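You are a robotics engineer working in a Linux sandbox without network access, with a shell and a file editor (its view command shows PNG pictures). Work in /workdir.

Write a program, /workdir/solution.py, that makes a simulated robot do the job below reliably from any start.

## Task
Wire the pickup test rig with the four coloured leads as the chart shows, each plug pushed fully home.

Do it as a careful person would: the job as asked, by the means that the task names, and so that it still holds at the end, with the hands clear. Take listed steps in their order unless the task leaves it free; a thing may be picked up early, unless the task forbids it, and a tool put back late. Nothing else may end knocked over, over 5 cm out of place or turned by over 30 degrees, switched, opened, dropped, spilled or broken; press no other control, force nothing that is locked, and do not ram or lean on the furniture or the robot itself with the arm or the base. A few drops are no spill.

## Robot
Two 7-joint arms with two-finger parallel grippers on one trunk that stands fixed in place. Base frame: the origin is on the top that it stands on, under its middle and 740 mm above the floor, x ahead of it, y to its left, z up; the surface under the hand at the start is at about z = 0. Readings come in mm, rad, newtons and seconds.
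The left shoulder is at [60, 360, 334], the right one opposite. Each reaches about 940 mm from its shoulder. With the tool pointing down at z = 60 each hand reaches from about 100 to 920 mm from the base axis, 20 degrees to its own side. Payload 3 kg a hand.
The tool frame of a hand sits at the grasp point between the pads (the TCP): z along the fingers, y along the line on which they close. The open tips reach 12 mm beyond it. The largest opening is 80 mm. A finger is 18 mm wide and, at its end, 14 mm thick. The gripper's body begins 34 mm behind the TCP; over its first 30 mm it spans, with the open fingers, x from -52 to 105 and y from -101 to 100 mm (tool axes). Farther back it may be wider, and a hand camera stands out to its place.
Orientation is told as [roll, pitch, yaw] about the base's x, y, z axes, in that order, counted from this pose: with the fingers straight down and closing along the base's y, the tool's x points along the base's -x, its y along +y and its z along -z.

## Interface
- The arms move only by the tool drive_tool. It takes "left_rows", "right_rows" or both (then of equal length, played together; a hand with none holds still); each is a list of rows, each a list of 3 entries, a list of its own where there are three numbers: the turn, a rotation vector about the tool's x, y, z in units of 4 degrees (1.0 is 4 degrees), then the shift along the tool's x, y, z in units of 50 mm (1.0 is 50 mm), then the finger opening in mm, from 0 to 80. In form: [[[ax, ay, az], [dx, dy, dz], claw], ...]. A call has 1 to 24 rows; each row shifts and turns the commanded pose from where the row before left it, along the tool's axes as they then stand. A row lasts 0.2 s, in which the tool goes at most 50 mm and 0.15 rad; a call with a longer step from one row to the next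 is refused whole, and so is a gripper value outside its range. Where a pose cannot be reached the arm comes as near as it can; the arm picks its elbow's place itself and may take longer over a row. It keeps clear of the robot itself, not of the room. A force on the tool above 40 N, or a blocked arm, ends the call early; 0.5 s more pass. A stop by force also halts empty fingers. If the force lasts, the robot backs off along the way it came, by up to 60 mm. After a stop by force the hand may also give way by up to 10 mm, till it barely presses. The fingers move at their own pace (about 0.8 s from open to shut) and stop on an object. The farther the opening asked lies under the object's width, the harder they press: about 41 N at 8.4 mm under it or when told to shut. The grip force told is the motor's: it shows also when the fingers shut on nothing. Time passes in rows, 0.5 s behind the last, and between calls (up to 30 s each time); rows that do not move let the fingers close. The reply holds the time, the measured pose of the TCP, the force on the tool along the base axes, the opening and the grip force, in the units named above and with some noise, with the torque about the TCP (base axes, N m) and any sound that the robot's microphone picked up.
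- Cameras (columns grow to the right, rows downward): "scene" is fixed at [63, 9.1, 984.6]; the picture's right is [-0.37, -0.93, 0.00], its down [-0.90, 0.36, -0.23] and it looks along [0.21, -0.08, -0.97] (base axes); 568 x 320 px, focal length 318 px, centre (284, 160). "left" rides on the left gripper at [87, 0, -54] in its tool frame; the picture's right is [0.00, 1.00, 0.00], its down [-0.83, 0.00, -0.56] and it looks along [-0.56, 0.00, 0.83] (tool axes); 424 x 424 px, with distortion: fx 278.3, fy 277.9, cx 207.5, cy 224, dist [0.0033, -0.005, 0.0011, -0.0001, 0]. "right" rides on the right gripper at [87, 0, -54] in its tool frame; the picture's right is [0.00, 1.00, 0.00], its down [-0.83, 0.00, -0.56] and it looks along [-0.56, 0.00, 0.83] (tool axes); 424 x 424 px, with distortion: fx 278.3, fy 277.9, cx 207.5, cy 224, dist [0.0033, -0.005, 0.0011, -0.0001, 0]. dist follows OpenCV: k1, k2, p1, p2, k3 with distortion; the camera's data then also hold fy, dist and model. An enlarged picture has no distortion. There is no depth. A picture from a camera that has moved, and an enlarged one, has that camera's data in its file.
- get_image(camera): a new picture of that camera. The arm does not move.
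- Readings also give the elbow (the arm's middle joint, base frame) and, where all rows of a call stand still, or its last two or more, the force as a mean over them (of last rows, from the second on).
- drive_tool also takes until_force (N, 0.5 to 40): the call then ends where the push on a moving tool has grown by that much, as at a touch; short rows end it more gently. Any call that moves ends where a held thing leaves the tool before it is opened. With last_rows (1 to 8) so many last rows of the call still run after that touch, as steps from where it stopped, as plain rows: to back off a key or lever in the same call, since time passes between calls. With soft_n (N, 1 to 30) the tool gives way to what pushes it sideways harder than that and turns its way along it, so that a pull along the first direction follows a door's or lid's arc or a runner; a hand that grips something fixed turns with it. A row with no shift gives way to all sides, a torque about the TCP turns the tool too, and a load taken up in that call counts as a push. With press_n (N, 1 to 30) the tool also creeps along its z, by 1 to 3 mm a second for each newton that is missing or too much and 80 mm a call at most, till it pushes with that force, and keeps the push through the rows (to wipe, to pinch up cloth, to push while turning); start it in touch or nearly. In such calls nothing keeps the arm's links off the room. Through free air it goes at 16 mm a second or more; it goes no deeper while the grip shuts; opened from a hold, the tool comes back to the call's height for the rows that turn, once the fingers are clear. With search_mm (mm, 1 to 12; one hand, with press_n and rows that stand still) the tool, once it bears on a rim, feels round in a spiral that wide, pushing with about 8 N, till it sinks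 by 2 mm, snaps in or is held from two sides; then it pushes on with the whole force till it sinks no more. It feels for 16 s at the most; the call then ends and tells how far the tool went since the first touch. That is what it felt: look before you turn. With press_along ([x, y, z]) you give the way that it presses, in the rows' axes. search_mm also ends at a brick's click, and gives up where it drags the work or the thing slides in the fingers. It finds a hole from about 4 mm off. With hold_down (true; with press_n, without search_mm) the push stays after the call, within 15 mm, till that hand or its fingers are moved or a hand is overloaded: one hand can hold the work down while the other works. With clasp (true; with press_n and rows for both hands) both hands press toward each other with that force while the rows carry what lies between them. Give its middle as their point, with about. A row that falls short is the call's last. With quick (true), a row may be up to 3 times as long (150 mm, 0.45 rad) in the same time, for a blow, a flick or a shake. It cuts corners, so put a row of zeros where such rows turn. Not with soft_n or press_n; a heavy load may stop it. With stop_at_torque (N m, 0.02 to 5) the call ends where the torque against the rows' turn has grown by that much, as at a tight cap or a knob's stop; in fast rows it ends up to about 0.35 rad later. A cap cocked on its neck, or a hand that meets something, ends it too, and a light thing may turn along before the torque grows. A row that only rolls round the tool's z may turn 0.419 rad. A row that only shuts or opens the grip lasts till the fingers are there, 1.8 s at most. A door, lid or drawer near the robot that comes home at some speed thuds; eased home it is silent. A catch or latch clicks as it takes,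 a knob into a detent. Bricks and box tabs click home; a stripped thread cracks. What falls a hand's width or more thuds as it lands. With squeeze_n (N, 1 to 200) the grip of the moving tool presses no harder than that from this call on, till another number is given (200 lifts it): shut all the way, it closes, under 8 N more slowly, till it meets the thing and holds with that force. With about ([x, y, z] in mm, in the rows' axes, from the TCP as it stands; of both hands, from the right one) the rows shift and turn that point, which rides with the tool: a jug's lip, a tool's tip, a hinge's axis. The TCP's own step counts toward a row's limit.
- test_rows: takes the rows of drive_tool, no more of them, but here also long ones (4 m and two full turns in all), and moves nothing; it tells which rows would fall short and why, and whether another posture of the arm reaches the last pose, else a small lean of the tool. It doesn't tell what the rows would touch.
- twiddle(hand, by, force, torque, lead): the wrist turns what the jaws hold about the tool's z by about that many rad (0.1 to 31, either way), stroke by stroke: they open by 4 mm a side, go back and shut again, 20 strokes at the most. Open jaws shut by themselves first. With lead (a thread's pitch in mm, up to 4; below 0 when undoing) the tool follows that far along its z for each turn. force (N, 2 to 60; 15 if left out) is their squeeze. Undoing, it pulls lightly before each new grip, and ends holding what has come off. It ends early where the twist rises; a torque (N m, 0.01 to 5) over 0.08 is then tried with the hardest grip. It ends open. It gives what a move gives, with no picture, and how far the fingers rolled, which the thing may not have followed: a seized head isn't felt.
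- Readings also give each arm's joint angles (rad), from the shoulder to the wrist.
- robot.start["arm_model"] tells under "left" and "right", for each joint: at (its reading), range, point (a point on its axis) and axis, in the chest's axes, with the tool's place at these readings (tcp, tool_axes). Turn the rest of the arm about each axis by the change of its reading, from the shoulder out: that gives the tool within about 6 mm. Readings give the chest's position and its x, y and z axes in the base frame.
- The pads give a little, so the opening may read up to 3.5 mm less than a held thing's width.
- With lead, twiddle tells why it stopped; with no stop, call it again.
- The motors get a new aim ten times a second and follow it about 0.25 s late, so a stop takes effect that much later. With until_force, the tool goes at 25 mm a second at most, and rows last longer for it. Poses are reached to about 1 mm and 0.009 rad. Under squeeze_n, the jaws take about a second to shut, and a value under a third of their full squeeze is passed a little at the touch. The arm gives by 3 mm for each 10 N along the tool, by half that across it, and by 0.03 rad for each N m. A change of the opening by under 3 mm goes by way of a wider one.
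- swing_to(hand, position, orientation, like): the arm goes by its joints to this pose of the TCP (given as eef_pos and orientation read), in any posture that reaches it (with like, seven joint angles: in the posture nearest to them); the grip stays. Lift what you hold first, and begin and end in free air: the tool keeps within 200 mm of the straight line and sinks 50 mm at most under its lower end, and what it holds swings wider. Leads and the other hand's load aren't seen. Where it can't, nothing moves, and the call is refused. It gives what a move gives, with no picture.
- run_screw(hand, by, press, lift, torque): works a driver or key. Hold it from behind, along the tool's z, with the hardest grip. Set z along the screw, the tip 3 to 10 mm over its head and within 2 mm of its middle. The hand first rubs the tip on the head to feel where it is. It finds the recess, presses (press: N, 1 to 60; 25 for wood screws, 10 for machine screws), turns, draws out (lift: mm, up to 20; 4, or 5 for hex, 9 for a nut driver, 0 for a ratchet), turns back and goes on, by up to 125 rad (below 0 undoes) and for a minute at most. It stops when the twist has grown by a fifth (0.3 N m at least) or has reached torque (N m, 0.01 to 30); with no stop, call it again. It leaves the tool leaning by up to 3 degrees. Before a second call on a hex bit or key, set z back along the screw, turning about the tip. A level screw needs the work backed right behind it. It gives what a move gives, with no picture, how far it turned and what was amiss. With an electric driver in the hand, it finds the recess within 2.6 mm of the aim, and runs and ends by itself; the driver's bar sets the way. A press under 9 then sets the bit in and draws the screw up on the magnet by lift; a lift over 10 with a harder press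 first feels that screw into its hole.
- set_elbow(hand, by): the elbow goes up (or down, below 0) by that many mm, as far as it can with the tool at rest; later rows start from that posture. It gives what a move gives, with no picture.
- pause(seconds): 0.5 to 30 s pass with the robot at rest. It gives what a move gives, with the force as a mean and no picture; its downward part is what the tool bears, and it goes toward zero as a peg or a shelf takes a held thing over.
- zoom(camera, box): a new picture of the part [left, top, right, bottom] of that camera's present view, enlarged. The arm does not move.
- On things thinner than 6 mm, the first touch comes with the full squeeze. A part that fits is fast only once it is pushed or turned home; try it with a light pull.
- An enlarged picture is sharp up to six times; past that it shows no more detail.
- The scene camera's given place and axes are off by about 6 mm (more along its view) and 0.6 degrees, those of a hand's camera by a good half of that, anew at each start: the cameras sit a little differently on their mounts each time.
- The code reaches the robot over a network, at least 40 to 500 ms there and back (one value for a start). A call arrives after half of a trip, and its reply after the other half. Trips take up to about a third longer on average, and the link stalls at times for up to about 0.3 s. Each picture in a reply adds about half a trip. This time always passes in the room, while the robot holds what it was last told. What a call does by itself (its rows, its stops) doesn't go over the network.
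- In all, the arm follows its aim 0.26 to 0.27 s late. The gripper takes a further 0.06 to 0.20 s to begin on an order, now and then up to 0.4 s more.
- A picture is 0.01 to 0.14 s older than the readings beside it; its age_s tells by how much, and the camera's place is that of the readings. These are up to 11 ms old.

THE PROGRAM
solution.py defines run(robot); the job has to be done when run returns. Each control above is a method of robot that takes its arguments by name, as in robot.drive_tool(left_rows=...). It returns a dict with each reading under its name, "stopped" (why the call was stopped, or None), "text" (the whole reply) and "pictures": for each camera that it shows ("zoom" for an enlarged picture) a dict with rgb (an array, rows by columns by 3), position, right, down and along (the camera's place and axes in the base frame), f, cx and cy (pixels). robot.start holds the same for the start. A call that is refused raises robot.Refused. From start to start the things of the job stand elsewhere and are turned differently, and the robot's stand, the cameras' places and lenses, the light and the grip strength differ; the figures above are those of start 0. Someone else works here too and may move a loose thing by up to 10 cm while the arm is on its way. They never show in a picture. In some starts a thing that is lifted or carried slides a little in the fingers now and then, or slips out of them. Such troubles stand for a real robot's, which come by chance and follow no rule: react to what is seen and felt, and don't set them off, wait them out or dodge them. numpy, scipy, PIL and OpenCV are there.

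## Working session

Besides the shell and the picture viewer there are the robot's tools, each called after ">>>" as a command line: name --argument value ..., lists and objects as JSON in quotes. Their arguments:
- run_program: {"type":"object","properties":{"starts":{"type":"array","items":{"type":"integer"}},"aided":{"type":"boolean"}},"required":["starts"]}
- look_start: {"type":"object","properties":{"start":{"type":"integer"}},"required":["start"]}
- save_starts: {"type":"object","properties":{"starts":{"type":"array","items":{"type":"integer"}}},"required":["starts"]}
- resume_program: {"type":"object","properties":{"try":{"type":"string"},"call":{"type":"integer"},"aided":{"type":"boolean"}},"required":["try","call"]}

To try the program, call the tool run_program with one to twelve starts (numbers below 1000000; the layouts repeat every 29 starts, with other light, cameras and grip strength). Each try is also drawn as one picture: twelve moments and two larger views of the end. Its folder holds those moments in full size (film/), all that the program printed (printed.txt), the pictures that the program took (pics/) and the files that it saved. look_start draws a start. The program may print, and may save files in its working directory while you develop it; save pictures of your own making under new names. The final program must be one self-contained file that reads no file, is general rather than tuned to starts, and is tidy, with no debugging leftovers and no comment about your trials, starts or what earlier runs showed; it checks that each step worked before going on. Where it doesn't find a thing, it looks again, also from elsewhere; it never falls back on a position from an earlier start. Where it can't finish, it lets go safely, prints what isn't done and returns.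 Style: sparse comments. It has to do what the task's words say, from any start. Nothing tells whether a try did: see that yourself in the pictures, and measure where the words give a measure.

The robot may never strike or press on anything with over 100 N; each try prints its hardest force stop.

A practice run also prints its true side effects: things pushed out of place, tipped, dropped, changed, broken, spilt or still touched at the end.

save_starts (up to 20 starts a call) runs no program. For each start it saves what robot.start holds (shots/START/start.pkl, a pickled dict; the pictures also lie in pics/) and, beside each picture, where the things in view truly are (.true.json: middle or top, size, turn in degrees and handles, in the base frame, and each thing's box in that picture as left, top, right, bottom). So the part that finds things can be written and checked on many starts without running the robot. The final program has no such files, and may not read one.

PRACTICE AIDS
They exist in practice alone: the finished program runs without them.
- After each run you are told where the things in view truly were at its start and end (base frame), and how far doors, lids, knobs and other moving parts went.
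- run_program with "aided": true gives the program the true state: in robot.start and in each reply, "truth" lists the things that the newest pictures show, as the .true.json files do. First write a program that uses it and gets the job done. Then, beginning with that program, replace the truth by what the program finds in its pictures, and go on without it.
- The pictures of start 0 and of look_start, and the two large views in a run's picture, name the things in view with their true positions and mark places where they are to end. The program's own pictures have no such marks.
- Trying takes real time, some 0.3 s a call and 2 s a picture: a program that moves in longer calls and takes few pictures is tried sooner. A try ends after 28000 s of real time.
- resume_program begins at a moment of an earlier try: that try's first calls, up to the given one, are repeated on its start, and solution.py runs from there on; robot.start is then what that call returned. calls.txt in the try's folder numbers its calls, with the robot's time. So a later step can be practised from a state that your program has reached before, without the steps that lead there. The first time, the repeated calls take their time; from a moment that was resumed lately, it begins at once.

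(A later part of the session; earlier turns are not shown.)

```bash
cd /workdir && ls && wc -l src/*.py
```

```text
__pycache__
dev
mk.sh
pics
runs
shots
solution.py
src
src_022
src_023
start0
v
  103 src/a_geom.py
   86 src/b_view.py
   96 src/c_rig.py
   72 src/d_chart.py
  186 src/d_plug.py
   31 src/d_trace.py
  110 src/e_arm.py
  244 src/f_hand.py
  112 src/g_grasp.py
  523 src/h_job.py
 1563 total
```

```bash
cd /workdir && cat src/h_job.py
```

```text
BARREL_TILT, SEAT_DEPTH = 23.0, 28.0
# How a plug may be offered: the giver's lean, yaw and roll, and the side from which the taker comes.
OFFERS = [(15, 60, -15, -1), (15, 60, -30, -1), (15, 30, 0, -1), (15, 30, 15, -1), (60, -60, 30, 1)]


def barrel_pose(plug, holder_axes, way):
    """The tool pose that takes a barrel from behind while another hand holds the shaft."""
    return plug.at(-18), frame(turn(holder_axes[:, 2], way * BARREL_TILT) @ plug.axis, -plug.axis)


def by_barrel(colour):
    """A plug in the frame of a tool that has taken it from behind."""
    axis = turn(Y, -BARREL_TILT) @ Z
    return Plug(colour, 18 * axis, axis)


class Bench:
    """What is known of the rig and the leads, and the ways to find out more."""

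    def __init__(self, robot):
        self.bot = Bot(robot)
        self.wiring, self.seated, self.serves = {}, {}, {}
        self.tried, self.high = set(), {}

    @property
    def rig(self):
        return self.bot.rig

    def view_rig(self, hand, attempt):
        """Finds the rig roughly and takes pictures of its sockets from several sides."""
        side = hand.side
        for x, y in ((400, -60 + 70 * side), (400, -60), (470, -60), (330, -60), (400, -200), (400, 100)):
            hand.go(np.array([x, y, 300.0 + 40 * attempt]), upright(0, 34))
            views = [hand.look()]
            table = level_grid(np.arange(140.0, 320, 2), np.arange(y - 150.0, y + 150, 2), 0)
            hand.camera.grey = np.median(views[0].sample(views[0].rgb, table).reshape(-1, 3), 0)
            self.bot.rig = find_rig(views[0]) or self.rig
            if self.rig:
                break
        else:
            raise Trouble("the rig was not found")
        for along, yaw, pitch, distance in ((-40, 35, 25, 175), (50, -40, -5, 190), (0, -110, 15, 170)):
            target = self.rig.to_base([0, along + (30 + 50 * attempt) * side, SOCKET_Z])
            poses = [hand.aiming(target, distance + more, upright(yaw * side, pitch)) for more in (0, 25, 50)]
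            with contextlib.suppress(Trouble):
                hand.go(*min(poses, key=lambda pose: hand.posture(*pose)[0] + pose[0][2] / 15))
                views.append(hand.look(target, 105))
        hand.park()
        return views + [hand.look(self.rig.to_base([0, along, SOCKET_Z]), 110) for along in (-110, 130)]

    def locate_rig(self):
        views = []
        for attempt in range(3):
            for hand in self.bot.hands:
                with contextlib.suppress(Trouble):
                    views += self.view_rig(hand, attempt)
                hand.park()
            rig = self.rig and calibrate(views, self.rig)
            if rig:
                break
        else:
            raise Trouble("the sockets of the rig were not found")
        self.bot.rig = rig
        for hand in self.bot.hands:
            self.serves[hand] = [k for k in range(len(SOCKET_Y)) if all(
                hand.posture(*self.over(k, by_barrel(None), height))[0] < 4 for height in (115, -SEAT_DEPTH))]

    def learn_wiring(self):
        for hand in (self.bot.right, self.bot.left):
            middle = 0.0
            for back, height, elsewhere in ((30, 360, -140), (30, 360, 140), (10, 390, 0), (60, 340, 0)):
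                with contextlib.suppress(Trouble):
                    hand.go(self.rig.to_base([-back, middle, height]), upright(self.rig.yaw, -18))
                    seen = chart_middle(hand.look(), self.rig)
                    if seen is not None and abs(seen - middle) < 30:
                        halves = chart_points(self.rig, seen + np.array([125, -125]), [150])[0]
                        self.wiring = read_chart(*(chart_labels(hand.look(half, 150), self.rig, seen, side)
                                                   for half, side in zip(halves, (1, -1)))) or {}
                    middle = elsewhere if seen is None else seen
                if self.wiring:
                    return hand.park()
            hand.park()
        raise Trouble("the chart could not be read")

    def home(self, k):
        colour = next(colour for colour, sockets in self.wiring.items() if k in sockets)
        return Plug(colour, self.rig.sockets[k] * [1, 1, 0] + HOME_Z * Z, -Z)

    def over(self, k, held, height):
        """The tool pose that has a held plug upright, with its tip this high over a socket."""
        axes = upright(self.rig.yaw, np.degrees(np.arctan2(-held.axis[0], held.axis[2])))
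        return self.rig.sockets[k] + height * Z - axes @ held.at(TIP), axes

    def free(self, colour):
        return [k for k in self.wiring[colour] if k not in self.seated]

    def anchor(self, colour):
        """Where the cable leaves a seated plug of a lead, or None."""
        return next((plug.at(TAIL) for plug in self.seated.values() if plug.colour == colour), None)

    def givers(self, colour):
        return [hand for hand in self.bot.hands if set(self.free(colour)) & set(self.serves[hand.other])]

    def look_at_socket(self, k):
        """How high the plug in a socket stands as seen from close by, or None."""
        hand, home = self.bot.left if self.rig.sockets[k][1] > -60 else self.bot.right, self.home(k)
        height = None
        for yaw in (0, -100 * hand.side):
            if height is None:
                with contextlib.suppress(Trouble):
                    hand.go(*hand.aiming(home.at(BARREL_REAR), 280, upright(yaw)))
                    height = standing_height(home, [hand.look(home.middle, 50)])
        hand.park()
        return height

    def inspect(self):
        """Looks which of the plugs put in so far are there, and which of those stand too high."""
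        self.high = {}
        for box in ([0, 1, 2], [3, 4, 5, 6], [7]):
            if self.tried.intersection(box):
                sockets = self.rig.sockets[box]
                views = [hand.look(sockets.mean(0) + 20 * Z, np.ptp(sockets[:, 1]) / 2 + 40) for hand in self.bot.hands]
                for k in self.tried.intersection(box):
                    height = standing_height(self.home(k), views)
                    if (height is None) == (k in self.seated) or (height or 0) > 1:
                        height = self.look_at_socket(k)
                    self.seated.pop(k, None)
                    if height is not None:
                        self.seated[k] = self.home(k)
                        if height > 1:
                            self.high[k] = height

    def plugs_in(self, view, colour):
        """Candidates in one view, leaving out the seated plugs and the arms' bases."""
        balls = np.vstack([hand.arm.balls(hand.joints[None])[0, :5] - [0, 0, 0, 15] for hand in self.bot.hands]
                          + [[*plug.at(BARREL_MIDDLE), 16] for plug in self.seated.values()])

        def allowed(points):
            sight = unit(points - view.eye)
            aside = np.linalg.norm(np.cross(sight[:, None], balls[:, :3] - view.eye), axis=-1)
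            nearer = sight @ (balls[:, :3] - view.eye).T < np.linalg.norm(points - view.eye, axis=-1, keepdims=True)
            return ~((aside < balls[:, 3]) & nearer).any(1)

        if colour not in view.plugs:
            view.plugs[colour] = lying_plugs(view, colour, allowed) if self.free(colour) else []
        return view.plugs[colour]

    def neighbours(self, plug, view):
        """The other plugs that a view shows, and the seated ones."""
        found = [other for colour in COLOURS for other in self.plugs_in(view, colour) if other.score > 0.55]
        line = [plug.at(BARREL_MIDDLE), view.at_height(view.project(plug.at(BARREL_MIDDLE)), BARREL_R) - 0.01 * Z]
        found = [other for other in found if segment_distance(other.at(BARREL_MIDDLE), *line) > 11]
        return found + list(self.seated.values())

    def find(self, colour, wide):
        """The loose plugs of a lead in a wide view from each hand, each with its enlarged views."""
        guesses = [place_in_depth(plug, view, wide, self.rig) for view in wide for plug in self.plugs_in(view, colour)]
        found, tried, count = [], list(self.seated.values()), len(self.free(colour))
        for guess in sorted(guesses, key=lambda plug: -plug.score)[:8]:
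            sure = sum(plug.score > 0.75 for plug, _ in found)
            if sure < count and not any(guess.same_as(other) for other in tried):
                views = [hand.look(guess.middle, 50) for hand in self.bot.hands]
                plug = refine_loose(guess, views, self.rig, 2.5)
                known = [other for other, _ in found] + list(self.seated.values())
                if plug.score > 0.5 and abs(plug.axis[2]) < 0.85 and not any(plug.same_as(other) for other in known):
                    found.append((plug, views))
                tried += [guess, plug]
        found.sort(key=lambda item: -item[0].score)
        return [item for item in found[:count] if item[0].score > found[0][0].score - 0.2]


class Job(Bench):
    def __init__(self, robot):
        super().__init__(robot)
        self.misses = []
        self.setbacks = collections.Counter()

    def missed(self, plug):
        """The hands that failed to take a plug where it lies."""
        return [hand for hand, other in self.misses if plug.same_as(other)]

    def choose(self, found, wide, alone=False):
        """The best grasp on the plugs found, with that plug's views. Alone, other loose plugs are left out."""
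        options = []
        for plug, views in found:
            view = min(wide, key=lambda view: np.linalg.norm((view.eye - plug.middle)[:2]))
            hands = [] if self.missed(plug) else self.givers(plug.colour)
            others = list(self.seated.values()) if alone else self.neighbours(plug, view)
            grasp = plan_grasp(shaft_grips(plug), hands, others, view)
            if grasp and grasp.cost < 8 + 2 * self.setbacks[plug.colour]:
                # The plug that lies nearer to the boxes goes first, so that the easier one is left.
                options.append((grasp.cost + min(self.rig.distance(plug.middle), 90) / 30, grasp, views))
        return min(options, key=lambda option: option[0])[1:] if options else None

    def hover(self, grasp):
        """Brings the fingers over a grip, and straight down for the last part, so as not to sweep through cables."""
        hand = grasp.hand
        tcp, axes = hand.aim
        if np.linalg.norm((tcp - grasp.tcp)[:2]) > 20 or angle_between(axes, grasp.axes) > 20:
            hand.clear_out()
            hand.go(grasp.tcp + max(TRAVEL_Z - grasp.tcp[2], HOVER) * Z, grasp.axes, grasp.joints)
        if hand.claw != grasp.opening:
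            hand.set_claw(grasp.opening)
        if hand.aim[0][2] > grasp.tcp[2] + HOVER + 20:
            hand.edge(grasp.tcp + HOVER * Z, grasp.axes)

    def look_again(self, grasp, far_views, grips):
        """Looks at a plug from right above it and plans the grasp anew."""
        hand, plug = grasp.hand, grasp.plug
        self.hover(grasp)
        view = hand.look(plug.middle, 75)
        if refine(plug, [view], 2 * np.eye(3)[:2], 0.05 * np.cross(Z, plug.axis)).score < 0.4:
            raise Trouble("the plug is not where it was seen")
        plug = refine_loose(plug, [view, view] + far_views, self.rig, 1.5)
        plug = refine(plug, [view], np.eye(3)[:2], 0.03 * np.cross(Z, plug.axis), 4, 1.3)
        grasp = plan_grasp(grips(plug), [hand], self.neighbours(plug, view), view)
        if not grasp:
            raise Trouble("there is no room for the fingers")
        return grasp

    def take(self, grasp):
        hand = grasp.hand
        self.hover(grasp)
        hand.edge(grasp.tcp + max(17, 60 - grasp.tcp[2]) * Z, grasp.axes)
        touched = hand.sink(grasp.tcp[2])
        if (touched or hand.force[2] > 2) and not grasp.lengthwise:
            hand.shift(0.8 * Z)
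        if hand.pose[0][2] > grasp.tcp[2] + grasp.leeway:
            raise Trouble("the fingers came down on something")
        hand.set_claw(grasp.grip.width - 5 if grasp.lengthwise else 0)
        if not hand.holds(grasp.grip.width):
            hand.set_claw(grasp.opening)
            raise Trouble("the fingers did not close on what they should")

    def lift(self, hand, colour):
        anchor = self.anchor(colour)
        toward = np.zeros(3) if anchor is None else (anchor - hand.aim[0]) * [1, 1, 0]
        slack = unit(toward) * np.clip(np.linalg.norm(toward) - 230, 0, 80)
        force = min(5 + 2 * self.setbacks[colour], 11)
        if not (hand.rise(130, force=force) and hand.rise(aside=slack, force=force)):
            hand.put_down()
            raise Trouble("the lead is caught")

    def open_spot(self, plug, grasp, view):
        """How far to carry what a grasp holds so that the plug comes to lie where it can be picked up."""
        spots = level_grid(self.rig.origin[0] - np.arange(110.0, 211, 25), np.arange(-275.0, 151, 25), 7).reshape(-1, 3)
        others, anchor = self.neighbours(plug, view), self.anchor(plug.colour)
        ways = (spots - plug.middle) * [1, 1, 0]
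        lengths = np.linalg.norm(ways, axis=1)
        around = spots[:, None] + level_grid(*[np.arange(-40.0, 41, 4)] * 2, 0).reshape(-1, 3)
        cost = lengths / 70 + np.maximum(45 - lengths, 0) / 5 + np.maximum(230 - spots[:, 0], 0) / 50
        cost += sum(15 * ramp(view.sample(view.map(colour), around), 0.3, 0.8).mean(1)
                    for colour in COLOURS if colour != plug.colour)
        cost += sum(np.maximum(55 - other.distance(spots), 0) / 12 for other in others)
        cost += sum(np.maximum(165 - other.distance(spots), 0) / 50 for other in self.seated.values())
        if anchor is not None:
            span = np.linalg.norm(grasp.tcp + ways - anchor, axis=1)
            cost += np.maximum(span + grasp.grip.reach + 90 - CABLE_LENGTH, 0) / 15
        reachable = [k for k in np.argsort(cost)[:20]
                     if grasp.hand.posture(grasp.tcp + ways[k], grasp.axes, grasp.joints)[0] < 12]
        for k in reachable[:10]:
            moved = Plug(plug.colour, spots[k], plug.axis * [1, 1, 0])
            later = plan_grasp(shaft_grips(moved), self.givers(plug.colour), others, view)
            if later and later.cost < 6:
                return ways[k]
        if not reachable:
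            raise Trouble("there is no open place within reach")
        return ways[reachable[0]]

    def carry(self, grasp, plug, way):
        hand = grasp.hand
        self.take(grasp)
        # A move away from the boxes leads out from under the seated cables and may stay low.
        low = way[0] < -0.7 * np.linalg.norm(way) and self.rig.to_rig(plug.middle)[0] < -30
        if hand.rise(grasp.tcp[2] + 20 if low else TRAVEL_Z):
            hand.shift(way, 10, until_force=5)
        hand.sink(max(grasp.tcp[2] - grasp.plug.middle[2] + BARREL_R + 1, 15))
        hand.set_claw(grasp.opening)

    def relocate(self, plug, close, wide):
        """Moves a plug into the open: by its barrel, else by its cable, traced from it or from its seated mate."""
        view, seated = wide[0], plug in self.seated.values()
        others = self.neighbours(plug, view)
        missed = self.missed(plug)
        for hands in ([hand.other for hand in missed], self.bot.hands) if close and len(missed) < 2 else ():
            grasp = plan_grasp(barrel_grips(plug), hands, others, view)
            if grasp and grasp.cost < 14:
                self.misses.append((grasp.hand, plug))
                way = self.open_spot(plug, grasp, view)
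                return self.carry(self.look_again(grasp, close, barrel_grips), plug, way)
        self.misses.clear()
        path = trace_cable(plug, wide, self.rig, CABLE_LENGTH if seated else 220)
        grasp = plan_grasp(cable_grips(plug.colour, path[:10:-1] if seated else path), self.bot.hands,
                           others + [plug], view)
        if not grasp:
            raise Trouble(f"the {plug.colour} cable cannot be gripped")
        if seated:
            plug = Plug(plug.colour, path[-1], path[-1] - path[-3])
        self.carry(grasp, plug, self.open_spot(plug, grasp, view))

    def station(self, giver, held, toward):
        """Where to hand a plug over, and from which side: easy for both arms and within the cable's reach."""
        side, options, random = giver.side, [], np.random.default_rng(self.setbacks.total())
        anchor = self.anchor(held.colour)
        for back, y, (lean, yaw, roll, way) in itertools.product((130, 170), range(-200, 101, 50), OFFERS):
            pose = (np.array([self.rig.origin[0] - back, y, 235.0]),
                    turn(Z, yaw * side) @ turn(Y, roll) @ upright(-90 * side, -lean))
            cost = abs(y - toward) / 120 + max(0, 250 - pose[0][0]) / 80
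            if anchor is not None:
                span = np.linalg.norm(held.in_base(*pose).at(TAIL - 50) - anchor - 50 * Z)
                cost += (max(0, span - 200) / 35) ** 2
            options.append((cost + random.uniform(0, min(self.setbacks[held.colour], 2)), pose, way * side))
        best, bound = None, np.inf
        for cost, pose, way in sorted(options, key=lambda option: option[0]):
            if cost + 0.4 > bound:
                break
            strain, joints = giver.posture(*pose)
            if cost + strain < bound:
                goal, axes = barrel_pose(held.in_base(*pose), pose[1], way)
                cost += strain + giver.other.posture(goal - 70 * axes[:, 2], axes, other=joints)[0]
                if cost < bound:
                    best, bound = (pose, way), cost
        if best is None:
            raise Trouble("there is no place to hand the plug over")
        return best

    def hand_over(self, giver, held, toward):
        """The two grips close at right angles, so that together they centre and align the plug."""
        taker = giver.other
        pose, way = self.station(giver, held, toward)
        giver.go(*pose, tether=self.anchor(held.colour))
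        if not giver.holds(2 * SHAFT_R):
            raise Trouble("the plug slipped out")
        plug = held.in_base(*giver.pose)
        goal, axes = barrel_pose(plug, giver.pose[1], way)
        taker.go(goal - 70 * axes[:, 2], axes)
        taker.set_claw(38)
        taker.edge(goal - 40 * axes[:, 2], axes)
        taker.shift(40 * axes[:, 2], 5, until_force=8)
        if (goal - taker.pose[0]) @ axes[:, 2] < 5:
            taker.set_claw(0)
        if not taker.holds(2 * BARREL_R):
            taker.set_claw(38)
            taker.shift(-80 * axes[:, 2], 20)
            raise Trouble("the plug was not handed over")
        held = plug.in_fingers(*taker.pose)
        giver.set_claw(36)
        taker.shift(-80 * axes[:, 2], 20)
        giver.park()
        return held

    def depth(self, hand, held):
        return SOCKET_Z - held.in_base(*hand.pose).at(TIP)[2]

    def push_home(self, hand, held, k, snapped=False):
        """Presses till the plug snaps in, with a new grip if it jams, and lets go."""
        for tries_left in (2, 1, 0):
            snapped |= hand.press(18, 14, soft_n=1)
            hand.set_claw(20)
            if snapped or not tries_left:
                break
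            hand.edge(*self.over(k, held, -min(self.depth(hand, held), 18)))
            hand.set_claw(0)
        self.misses.clear()
        self.tried.add(k)
        self.seated[k] = self.home(k)
        hand.back_off(35)
        hand.rise(aside=-25 * X)

    def insert(self, hand, held, k):
        hand.go(*self.over(k, held, 115), tether=self.anchor(held.colour))
        if not hand.holds(2 * BARREL_R):
            raise Trouble("the plug slipped out")
        hand.edge(*self.over(k, held, 40))
        hand.edge(*self.over(k, held, 6))
        hand.shift(-20 * Z, 4, until_force=5)
        snapped = self.depth(hand, held) < 7 and hand.press(16, 10, search_mm=7)
        if self.depth(hand, held) < 7:
            hand.edge(*self.over(k, held, 40))
            raise Trouble("the plug did not find the socket")
        self.push_home(hand, held, k, snapped)

    def reseat(self, k):
        """Takes a plug that stands high in its socket by the barrel and pushes it home."""
        held = by_barrel(self.seated[k].colour)
        tcp, axes = self.over(k, held, max(self.high[k], 5) - SEAT_DEPTH)
        hands = [hand for hand in self.bot.hands if k in self.serves[hand]]
        hand = hands[self.setbacks[k] % len(hands)]
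        hand.go(tcp - 35 * axes[:, 2] + 110 * Z, axes)
        hand.set_claw(24)
        hand.edge(tcp - 35 * axes[:, 2], axes)
        hand.shift(35 * axes[:, 2], 5, until_force=8)
        hand.set_claw(0)
        if not hand.holds(2 * BARREL_R):
            hand.set_claw(24)
            hand.back_off(35)
            raise Trouble("the seated plug could not be gripped")
        self.push_home(hand, held, k)

    def wire(self, grasp, views):
        """Puts one plug into a free socket of its lead."""
        giver, colour = grasp.hand, grasp.plug.colour
        try:
            grasp = self.look_again(grasp, views, shaft_grips)
            self.take(grasp)
        except Trouble:
            self.misses.append((giver, grasp.plug))
            raise
        held = grasp.plug.in_fingers(*giver.pose)
        k = min(set(self.free(colour)) & set(self.serves[giver.other]),
                key=lambda k: abs(self.rig.sockets[k][1] - grasp.plug.at(TAIL - 60)[1]))
        self.lift(giver, colour)
        held = self.hand_over(giver, held, (grasp.tcp[1] + self.rig.sockets[k][1]) / 2)
        self.insert(giver.other, held, k)

    def fetch(self, colour, found):
        """Looks for a lead from elsewhere; takes a plug if that shows a way, else moves one into the open."""
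        if found:
            x, y = self.rig.origin[0] - 110, np.mean([plug.middle[1] for plug, _ in found])
        else:
            places = [(-110, self.rig.sockets[self.wiring[colour], 1].mean()), (-50, -330), (-180, -60), (-50, 150)]
            ahead, y = places[self.setbacks[colour] % len(places)]
            x = self.rig.origin[0] + ahead
        hand = self.bot.left if y > -60 else self.bot.right
        hand.go(np.array([max(x + 30, 280), np.clip(y, -260, 200), 330]), upright(0, 20))
        wide = [hand.look(np.array([x, y, 0]), 260), hand.other.look()]
        found = self.find(colour, wide) or found
        mates = [plug for plug in self.seated.values() if plug.colour == colour]
        if not found and not (mates and self.setbacks[colour] > 1):
            raise Trouble(f"no {colour} plug was found")
        plug, close = found[self.setbacks[colour] % len(found)] if found else (mates[0], None)
        target, radius = (plug.at(TAIL - 40), 170) if found else (plug.middle - 60 * X, 230)
        views = [hand.look(target, radius), hand.other.look(target, radius)]
        hand.park()
        choice = self.choose(found, wide[:1])
        if choice:
            return self.wire(*choice)
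        self.relocate(plug, close, views + [hand.look(target, radius)])
        self.setbacks[colour] += 1

    def step(self, leads):
        """Works on the first of the leads that no other loose plug is in the way of."""
        wide = [hand.look(self.rig.to_base([-140, 40 * hand.side, 0]), 230) for hand in self.bot.hands]
        try:
            for colour in leads:
                found = self.find(colour, wide)
                choice = self.choose(found, wide)
                if choice or not self.choose(found, wide, alone=True):
                    break
            if choice:
                self.wire(*choice)
            else:
                self.fetch(colour, found)
        except Trouble:
            self.setbacks[colour] += 1
        self.recover(colour)

    def lay_down(self, hand, colour):
        if hand.rise():
            tcp, anchor = hand.aim[0], self.anchor(colour)
            poses = [(np.array([self.rig.origin[0] - back, y, 60.0]), upright(yaw, -25 * hand.holds(2 * BARREL_R)))
                     for back in (130, 170) for y in (-170, -90, -10, 70) for yaw in range(-135, 181, 45)]
            near = tcp if anchor is None else anchor
            spot, axes = min(poses, key=lambda pose: hand.posture(*pose)[0] + np.linalg.norm(pose[0] - near) / 100)
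            hand.go(spot * [1, 1, 0] + TRAVEL_Z * Z, axes, hand.posture(spot, axes)[1], anchor)
        hand.put_down()

    def recover(self, colour=None):
        """Lays down what the hands hold and parks them."""
        for attempt in range(5):
            with contextlib.suppress(Trouble):
                for hand in sorted(self.bot.hands, key=lambda hand: hand.loaded):
                    if attempt and not hand.parked:
                        hand.sidestep()
                    if hand.loaded and attempt < 3:
                        self.lay_down(hand, colour)
                    elif hand.loaded:
                        hand.put_down()
                    hand.park()
                return
        raise Trouble("the arms could not get clear")

    def run(self):
        for hand in self.bot.hands:
            hand.claw = 80.0
            hand.shift(np.array([-20, 0, max(10, 380 - hand.pose[0][2])]), 45)
            hand.park()
        self.locate_rig()
        self.learn_wiring()
        for _ in range(60):
            high = [k for k in self.high if self.setbacks[k] < 3]
            leads = [colour for colour in COLOURS if self.free(colour) and self.setbacks[colour] < 12]
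            if high:
                with contextlib.suppress(Trouble):
                    self.reseat(high[0])
                self.setbacks[high[0]] += 1
                self.recover()
            elif leads:
                self.step(sorted(leads, key=lambda colour: self.setbacks[colour] // 6))
            else:
                break
            self.inspect()

    def report(self):
        missing = [f"the {colour} plug in {SOCKET_NAMES[k]}" for colour, sockets in self.wiring.items()
                   for k in sockets if k not in self.seated or k in self.high]
        if not self.wiring:
            print("Not done: no lead is wired.")
        else:
            print(f"Not done: {', '.join(missing)}." if missing else "All plugs are home.")


def run(robot):
    job = Job(robot)
    try:
        job.run()
    except Trouble as trouble:
        print(f"Stopped: {trouble}.")
        with contextlib.suppress(Trouble):
            job.recover()
    job.report()
```

```bash
cd /workdir && cat src/f_hand.py src/g_grasp.py
```

```text
TRAVEL_Z = 205.0


def keeps_near_line(tcps):
    """Whether a path is one that the robot accepts for a single swing."""
    ends = tcps[0], tcps[-1] + 1e-3
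    return segment_distance(tcps, *ends).max() < 165 and tcps[:, 2].min() > min(end[2] for end in ends) - 30


class Hand:
    def __init__(self, bot, name, side):
        self.bot, self.name, self.side = bot, name, side
        self.claw = float(np.clip(self.gap, 0, 80))
        self.aim = self.pose
        self.arm = Arm(bot.reading, name)
        self.camera = Camera(bot.reading["pictures"][name], *self.pose)
        self.parking = np.array([420.0, 330 * side, 500]), upright(-110 * side)

    @property
    def pose(self):
        tcp, angles = (self.bot.reading[f"{self.name}_{key}"] for key in ("eef_pos", "orientation"))
        return np.array(tcp, float), Rotation.from_euler("xyz", angles).as_matrix() @ DOWN

    @property
    def joints(self):
        return np.array(self.bot.reading[f"{self.name}_joint angles"])

    @property
    def gap(self):
        return self.bot.reading[f"{self.name}_finger_gap"]

    @property
    def force(self):
        return np.array(self.bot.reading[f"{self.name}_force"])

    @property
    def loaded(self):
        return self.gap > self.claw + 1.5

    @property
    def parked(self):
        return np.linalg.norm(self.pose[0] - self.parking[0]) < 5

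    @property
    def other(self):
        return self.bot.right if self is self.bot.left else self.bot.left

    def clearance(self, q, other=None):
        balls = self.other.arm.balls((self.other.joints if other is None else other)[None])[0]
        balls[np.r_[:5, HAND_BALLS:len(balls)], 3] += 12
        return self.arm.clearance(q, np.vstack([balls, POST]), self.bot.rig)

    def posture(self, tcp, axes, near=None, other=None):
        """The cost of the easiest free posture for a pose, and its joint angles."""
        q = self.arm.postures(tcp, axes)
        if not len(q):
            return np.inf, None
        cost = self.arm.strain(q) + (0 if near is None else 4 * ((q - near) ** 2).sum(1))
        best = np.argsort(cost)[:60:3]
        gap = self.clearance(q[best], other)
        cost = cost[best] + np.where(gap > 2, (np.maximum(18 - gap, 0) / 10) ** 2, np.inf)
        return (cost.min(), q[best][cost.argmin()]) if cost.min() < np.inf else (np.inf, None)

    def route(self, goal, tether, attempt):
        """The postures to pass on the way to another one, or None. Later attempts avoid the straight way."""
        start, random = self.joints, np.random.default_rng(attempt)
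        ends = np.array([start, goal])
        margins = np.minimum(22, (self.clearance(ends) - 3 + np.outer(np.arange(20), [3, 0]) +
                                  np.outer(np.arange(20)[::-1], [0, 3])).min(1))
        tcps = self.arm.chain(ends)[2]
        floor = min(tcps[:, 2].min() - 12, 290)
        leash = np.inf if tether is None else max(np.linalg.norm(tcps - tether, axis=1).max() + 15, 250)
        for spread in np.r_[0.1 * max(attempt - 1, 0), np.linspace(0.1, 0.7, 200)]:
            via = np.clip((start + goal) / 2 + spread * random.normal(size=7), self.arm.low + 0.1, self.arm.high - 0.1)
            path = np.vstack([np.linspace(start, via, 10), np.linspace(via, goal, 10)])
            tcps = self.arm.chain(path)[2]
            held_back = tether is not None and np.linalg.norm(tcps - tether, axis=1).max() > leash
            if tcps[:, 2].min() > floor and not held_back and (self.clearance(path) > margins).all():
                if not spread and not attempt and keeps_near_line(tcps):
                    return []
                if keeps_near_line(tcps[:10]) and keeps_near_line(tcps[10:]):
                    return [via]
        return None

    def sidestep(self):
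        """A short straight move to where the arm has more room."""
        def room(way):
            q = self.posture(tcp + way, axes, self.joints)[1]
            return -np.inf if q is None else min(self.clearance(q[None])[0], 40) + way @ [0, self.side, 1] / 8

        tcp, axes = self.aim = self.pose
        ways = 40 * unit([way for way in itertools.product((-1, 0, 1), (-1, 0, 1), (0, 1)) if any(way)])
        self.shift(max(ways, key=room), 10, until_force=8)

    def swing(self, tcp, axes, like):
        angles = Rotation.from_matrix(axes @ DOWN).as_euler("xyz")
        reply = self.bot.call("swing_to", hand=self.name, position=tcp.tolist(), orientation=angles.tolist(),
                              like=like.tolist())
        self.arrive(reply, (tcp, axes))

    def arrive(self, reply, goal):
        tcp, axes = self.aim = self.pose
        if reply["stopped"]:
            raise Trouble(f"the {self.name} hand was stopped: {reply['stopped']}")
        if np.linalg.norm(tcp - goal[0]) > 9 or angle_between(axes, goal[1]) > 3:
            raise Trouble(f"the {self.name} hand fell short")
        self.aim = goal

    def go(self, tcp, axes, near=None, tether=None):
        """A move through free air, by the joints."""
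        _, goal = self.posture(tcp, axes, near)
        if goal is None:
            raise Trouble(f"the {self.name} arm cannot reach {tcp.round()}")
        for attempt in range(5):
            vias = self.route(goal, tether, attempt)
            if vias is None:
                self.sidestep()
                continue
            with contextlib.suppress(Refusal):
                for via in vias:
                    self.swing(*(v[0] for v in self.arm.chain(via[None])[2:]), via)
                return self.swing(tcp, axes, goal)
        raise Trouble(f"the {self.name} arm found no way")

    def edge(self, tcp, axes):
        """A short and exact move in the present posture."""
        try:
            self.swing(tcp, axes, self.joints)
        except Refusal:
            self.shift(tcp - self.aim[0], 15)

    def back_off(self, distance):
        tcp, axes = self.pose
        self.edge(tcp - distance * axes[:, 2], axes)

    def sink(self, height):
        """Goes down to a height, on through cables that give way; tells whether it ended on something firm."""
        for _ in range(3):
            before = self.aim[0][2]
            if not self.shift((height - before) * Z, 4, until_force=4):
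                return False
            if self.pose[0][2] > before - 2.5 or self.pose[0][2] < height + 1:
                break
        return True

    def rise(self, height=TRAVEL_Z, aside=np.zeros(3), force=5):
        """Goes up, by default till the fingers clear the seated leads; tells whether nothing held the hand back."""
        goal = self.aim[0] * [1, 1, 0] + aside + height * Z
        for _ in range(2):
            if self.aim[0][2] > height - 5 or not self.shift(goal - self.aim[0], 12, until_force=force):
                return True
            if self.force[2] < -0.6 * force:
                break
        return False

    def clear_out(self):
        """Rises with empty fingers; where a cable has caught the hand, it ducks and sidles out from under it."""
        for way, gap in ((None, 50), (None, 50), (Y, 16), (-Y, 16), (-X, 50)):
            if self.rise():
                return
            way = self.force * [1, 1, 0] if way is None else way
            if self.aim[0][2] > 110:
                self.shift(-min(30, self.aim[0][2] - 100) * Z, 10, until_force=5)
                self.set_claw(gap)
            self.shift((70 if self.aim[0][2] > 95 else 15) * unit(way), 10, until_force=5)
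        self.rise(force=25)

    def park(self):
        if not self.parked:
            self.clear_out()
            self.go(*self.parking)
        if self.claw < 80:
            self.set_claw(80)

    def still(self, count=1):
        return [[[0, 0, 0], [0, 0, 0], self.claw]] * count

    def drive(self, rows, **options):
        return self.bot.call("drive_tool", **{f"{self.name}_rows": rows}, **options)

    def shift(self, by, step=30.0, until_force=None):
        """A straight move; tells whether a touch ended it."""
        tcp, axes = self.aim
        count = int(np.clip(np.ceil(np.linalg.norm(by) / step), 1, 24))
        rows = [[[0, 0, 0], (by @ axes / 50 / count).tolist(), self.claw]] * count
        reply = self.drive(rows, **({"until_force": until_force} if until_force else {}))
        if until_force and reply["stopped"]:
            self.aim = self.pose
            return True
        self.arrive(reply, (tcp + by, axes))
        return False

    def press(self, force, rows, **options):
        """Pushes straight down; tells whether something was heard to snap in."""
        reply = self.drive(self.still(rows), press_n=force, press_along=(-Z @ self.pose[1]).tolist(), **options)
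        self.aim = self.pose
        return "snap" in reply["text"]

    def set_claw(self, gap):
        self.claw = float(gap)
        self.drive(self.still())

    def holds(self, width):
        return width - 3.4 < self.gap < width + 1

    def put_down(self):
        """Lowers the hand till it or its load touches, and lets go."""
        if self.aim[0][2] > 110:
            self.shift((100 - self.aim[0][2]) * Z, 12, until_force=8)
        self.sink(14)
        self.set_claw(self.gap + 10)

    def look(self, at=None, radius=0.0):
        """A picture from the hand at rest, enlarged around a point if one is given."""
        camera, (tcp, axes) = self.camera, self.pose
        half = camera.size.min() / 2
        middle = camera.size / 2
        if at is not None:
            d = ((at - tcp) @ axes - camera.place) @ camera.axes
            half = np.clip(camera.f * radius * np.linalg.norm(d) / d[2] ** 2, half / 6, half)
            middle = np.clip(camera.centre + camera.f * d[:2] / d[2], half, camera.size - half)
        box = [int(round(v)) for v in (*(middle - half), *(middle + half))]
        picture = self.bot.robot.zoom(camera=self.name, box=box)["pictures"]["zoom"]
        return View(picture, camera, [(*hand.pose, hand.gap) for hand in (self, self.other)])

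    def aiming(self, target, distance, axes):
        """The pose from which the camera looks straight at a point."""
        return target - axes @ (distance * self.camera.axes[:, 2] + self.camera.place), axes


class Bot:
    def __init__(self, robot):
        self.robot, self.reading, self.rig = robot, robot.start, None
        self.left, self.right = Hand(self, "left", 1), Hand(self, "right", -1)
        self.hands = [self.left, self.right]

    def call(self, tool, **arguments):
        try:
            self.reading = getattr(self.robot, tool)(**arguments)
        except self.robot.Refused as refusal:
            raise Refusal(f"{tool} was refused: {refusal}") from None
        return self.reading


HOVER = 105.0


@functools.lru_cache(None)
def hand_points(opening):
    boxes = hand_boxes(opening)
    return surface_points(boxes[:6], 5.0), surface_points(boxes[6:9], 12.0)


Grip = collections.namedtuple("Grip", "plug along width opening way skew roll lean reach", defaults=(0, 0, 0, 0))


class Grasp:
    """A tool pose from above on a plug or a piece of cable. With way 1 the camera is on the side of the tip."""

    def __init__(self, rig, grip):
        self.grip, self.plug, self.opening = grip, grip.plug, float(grip.opening)
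        self.hand = self.joints = self.cost = None
        self.lengthwise = grip.skew > 45
        slope = np.degrees(np.arcsin(grip.way * self.plug.axis[2]))
        self.axes = (turn(Z, grip.skew) @ frame(-Z, grip.way * self.plug.axis) @ turn(X, grip.roll)
                     @ turn(Y, grip.lean + slope - np.clip(slope, -12, 12)))
        held = self.plug.at(grip.along)
        lowest = held[2] + RELIEF_R if self.lengthwise else rig.floor(held) + 1.6
        tips = np.array([[x, y, 11.8] for x in (-7, 7) for y in (-self.opening / 2 - 14, self.opening / 2 + 14)])
        self.depth = max(1.5, ((tips @ self.axes[2]).min() + held[2] - lowest) / self.axes[2, 2])
        self.tcp = held - self.depth * self.axes[:, 2]
        self.leeway = 1.5 if self.lengthwise else 10.8 - self.depth

    def clearance(self, rig, others):
        fingers, body = (self.tcp + points @ self.axes.T for points in hand_points(self.opening))
        points = np.vstack([fingers, body])
        gap = min(rig.distance(points[points[:, 2] < 70]).min(initial=50) - 0.7, body[:, 2].min() - 16)
        if not self.lengthwise:
            gap = min(gap, self.plug.distance(fingers).min() + 1, 4 * (10.4 - self.depth))
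        for other in others if gap > 0 else []:
            if np.linalg.norm(other.middle - self.tcp) < 170:
                near = points[np.linalg.norm(points - other.middle, axis=1) < TIP + 10]
                gap = min(gap, other.distance(near).min(initial=50))
        return gap

    def clutter(self, view):
        """How much of the ground under the fingertips is covered by leads, and between them by other leads."""
        half, xs = self.opening / 2, np.arange(-9, 10, 3)
        under = level_grid(xs, np.outer([-1, 1], half + np.arange(-2, 16, 3)).ravel(), 9)
        between = level_grid(xs, np.outer([-1, 1], np.linspace(5, half, 3)).ravel(), 9)
        areas = [(under, colour) for colour in COLOURS] + [(between, c) for c in COLOURS if c != self.plug.colour]
        return max(ramp(view.sample(view.map(colour), area @ self.axes.T + self.tcp), 0.3, 0.8).mean()
                   for area, colour in areas if not (self.lengthwise and colour == self.plug.colour))


def shaft_grips(plug):
    """Grips from which the plug can be handed over, each with its cost."""
    options = itertools.product((20, 14), (0, -12, 12, -24, 24), (0, -4, 4, -8, 8), (0, 10, -10))
    return [(abs(skew) / 10 + abs(roll) / 5 + abs(lean) / 10 + (opening < 20),
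             Grip(plug, 24, 2 * SHAFT_R, opening, 1, skew, roll, lean)) for opening, skew, roll, lean in options]


def barrel_grips(plug):
    """Grips for moving a plug: across the barrel, or lengthwise on the top of its ends, which fits beside a box."""
    grips = [(abs(skew) / 10 + (opening < 26), Grip(plug, BARREL_MIDDLE, 2 * BARREL_R, opening, way, skew))
             for opening, way, skew in itertools.product((26, 21), (1, -1), (0, -15, 15))]
    options = itertools.product((0, -3, 3, -5, 5, -7, 7), (90, 83, 97), (1, -1))
    for aside, skew, way in options if abs(plug.axis[2]) < 0.12 else []:
        moved = Plug(plug.colour, plug.middle + aside * np.cross(Z, plug.axis), plug.axis)
        grips.append((2 + abs(aside) / 3 + abs(skew - 90) / 7,
                      Grip(moved, BARREL_MIDDLE, BARREL_FRONT - BARREL_REAR, 44, way, skew)))
    return grips


def cable_grips(colour, path):
    """Grips on a cable that is given from its loose plug on; the nearer to the plug, the better."""
    grips = []
    for k in range(2, min(len(path) - 1, 34), 2):
        tangent = unit(path[k - 1] - path[k + 1])
        if abs(tangent[2]) < 0.75:
            piece, reach = Plug(colour, np.r_[path[k, :2], max(path[k, 2], 6.0)], tangent * [1, 1, 0]), k * CABLE_STEP
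            grips += [(abs(reach - 20) / 20 + abs(skew) / 15 + 3 * abs(tangent[2]) + (opening < 26),
                       Grip(piece, 0, 2 * CABLE_R, opening, way, skew, reach=reach))
                      for opening, way, skew in itertools.product((26, 18), (1, -1), (0, -25, 25))]
    return grips


def plan_grasp(grips, hands, others, view):
    """The cheapest of the grips that one of the hands can reach without touching anything else, or None."""
    tickets, postures_left = itertools.count(), 70
    queue = sorted((cost, next(tickets), grip, None, None) for cost, grip in grips)
    while queue and hands:
        cost, _, grip, hand, joints = heapq.heappop(queue)
        rig = hands[0].bot.rig
        grasp = Grasp(rig, grip)
        if hand is None:
            gap = grasp.clearance(rig, others)
            if gap > 0.8:
                eye = grasp.tcp + HOVER * Z + grasp.axes @ view.camera.place
                hidden = rig.hides(grip.plug.at(BARREL_MIDDLE) - 6 * Z, eye)
                cost += max(0, 4 - gap) + 20 * grasp.clutter(view) + 5 * hidden + 1
                for hand in hands:
                    heapq.heappush(queue, (cost, next(tickets), grip, hand, None))
        elif joints is not None:
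            if all(hand.posture(grasp.tcp + up * Z, grasp.axes, joints)[0] < 30 for up in (HOVER, TRAVEL_Z - 13)):
                grasp.hand, grasp.joints, grasp.cost = hand, joints, cost
                return grasp
        elif postures_left:
            postures_left -= 1
            strain, joints = hand.posture(grasp.tcp, grasp.axes)
            if joints is not None:
                cost += strain + 0.25 * (joints[6] + 0.8) ** 2 - 1
                heapq.heappush(queue, (cost, next(tickets), grip, hand, joints))
    return None
```

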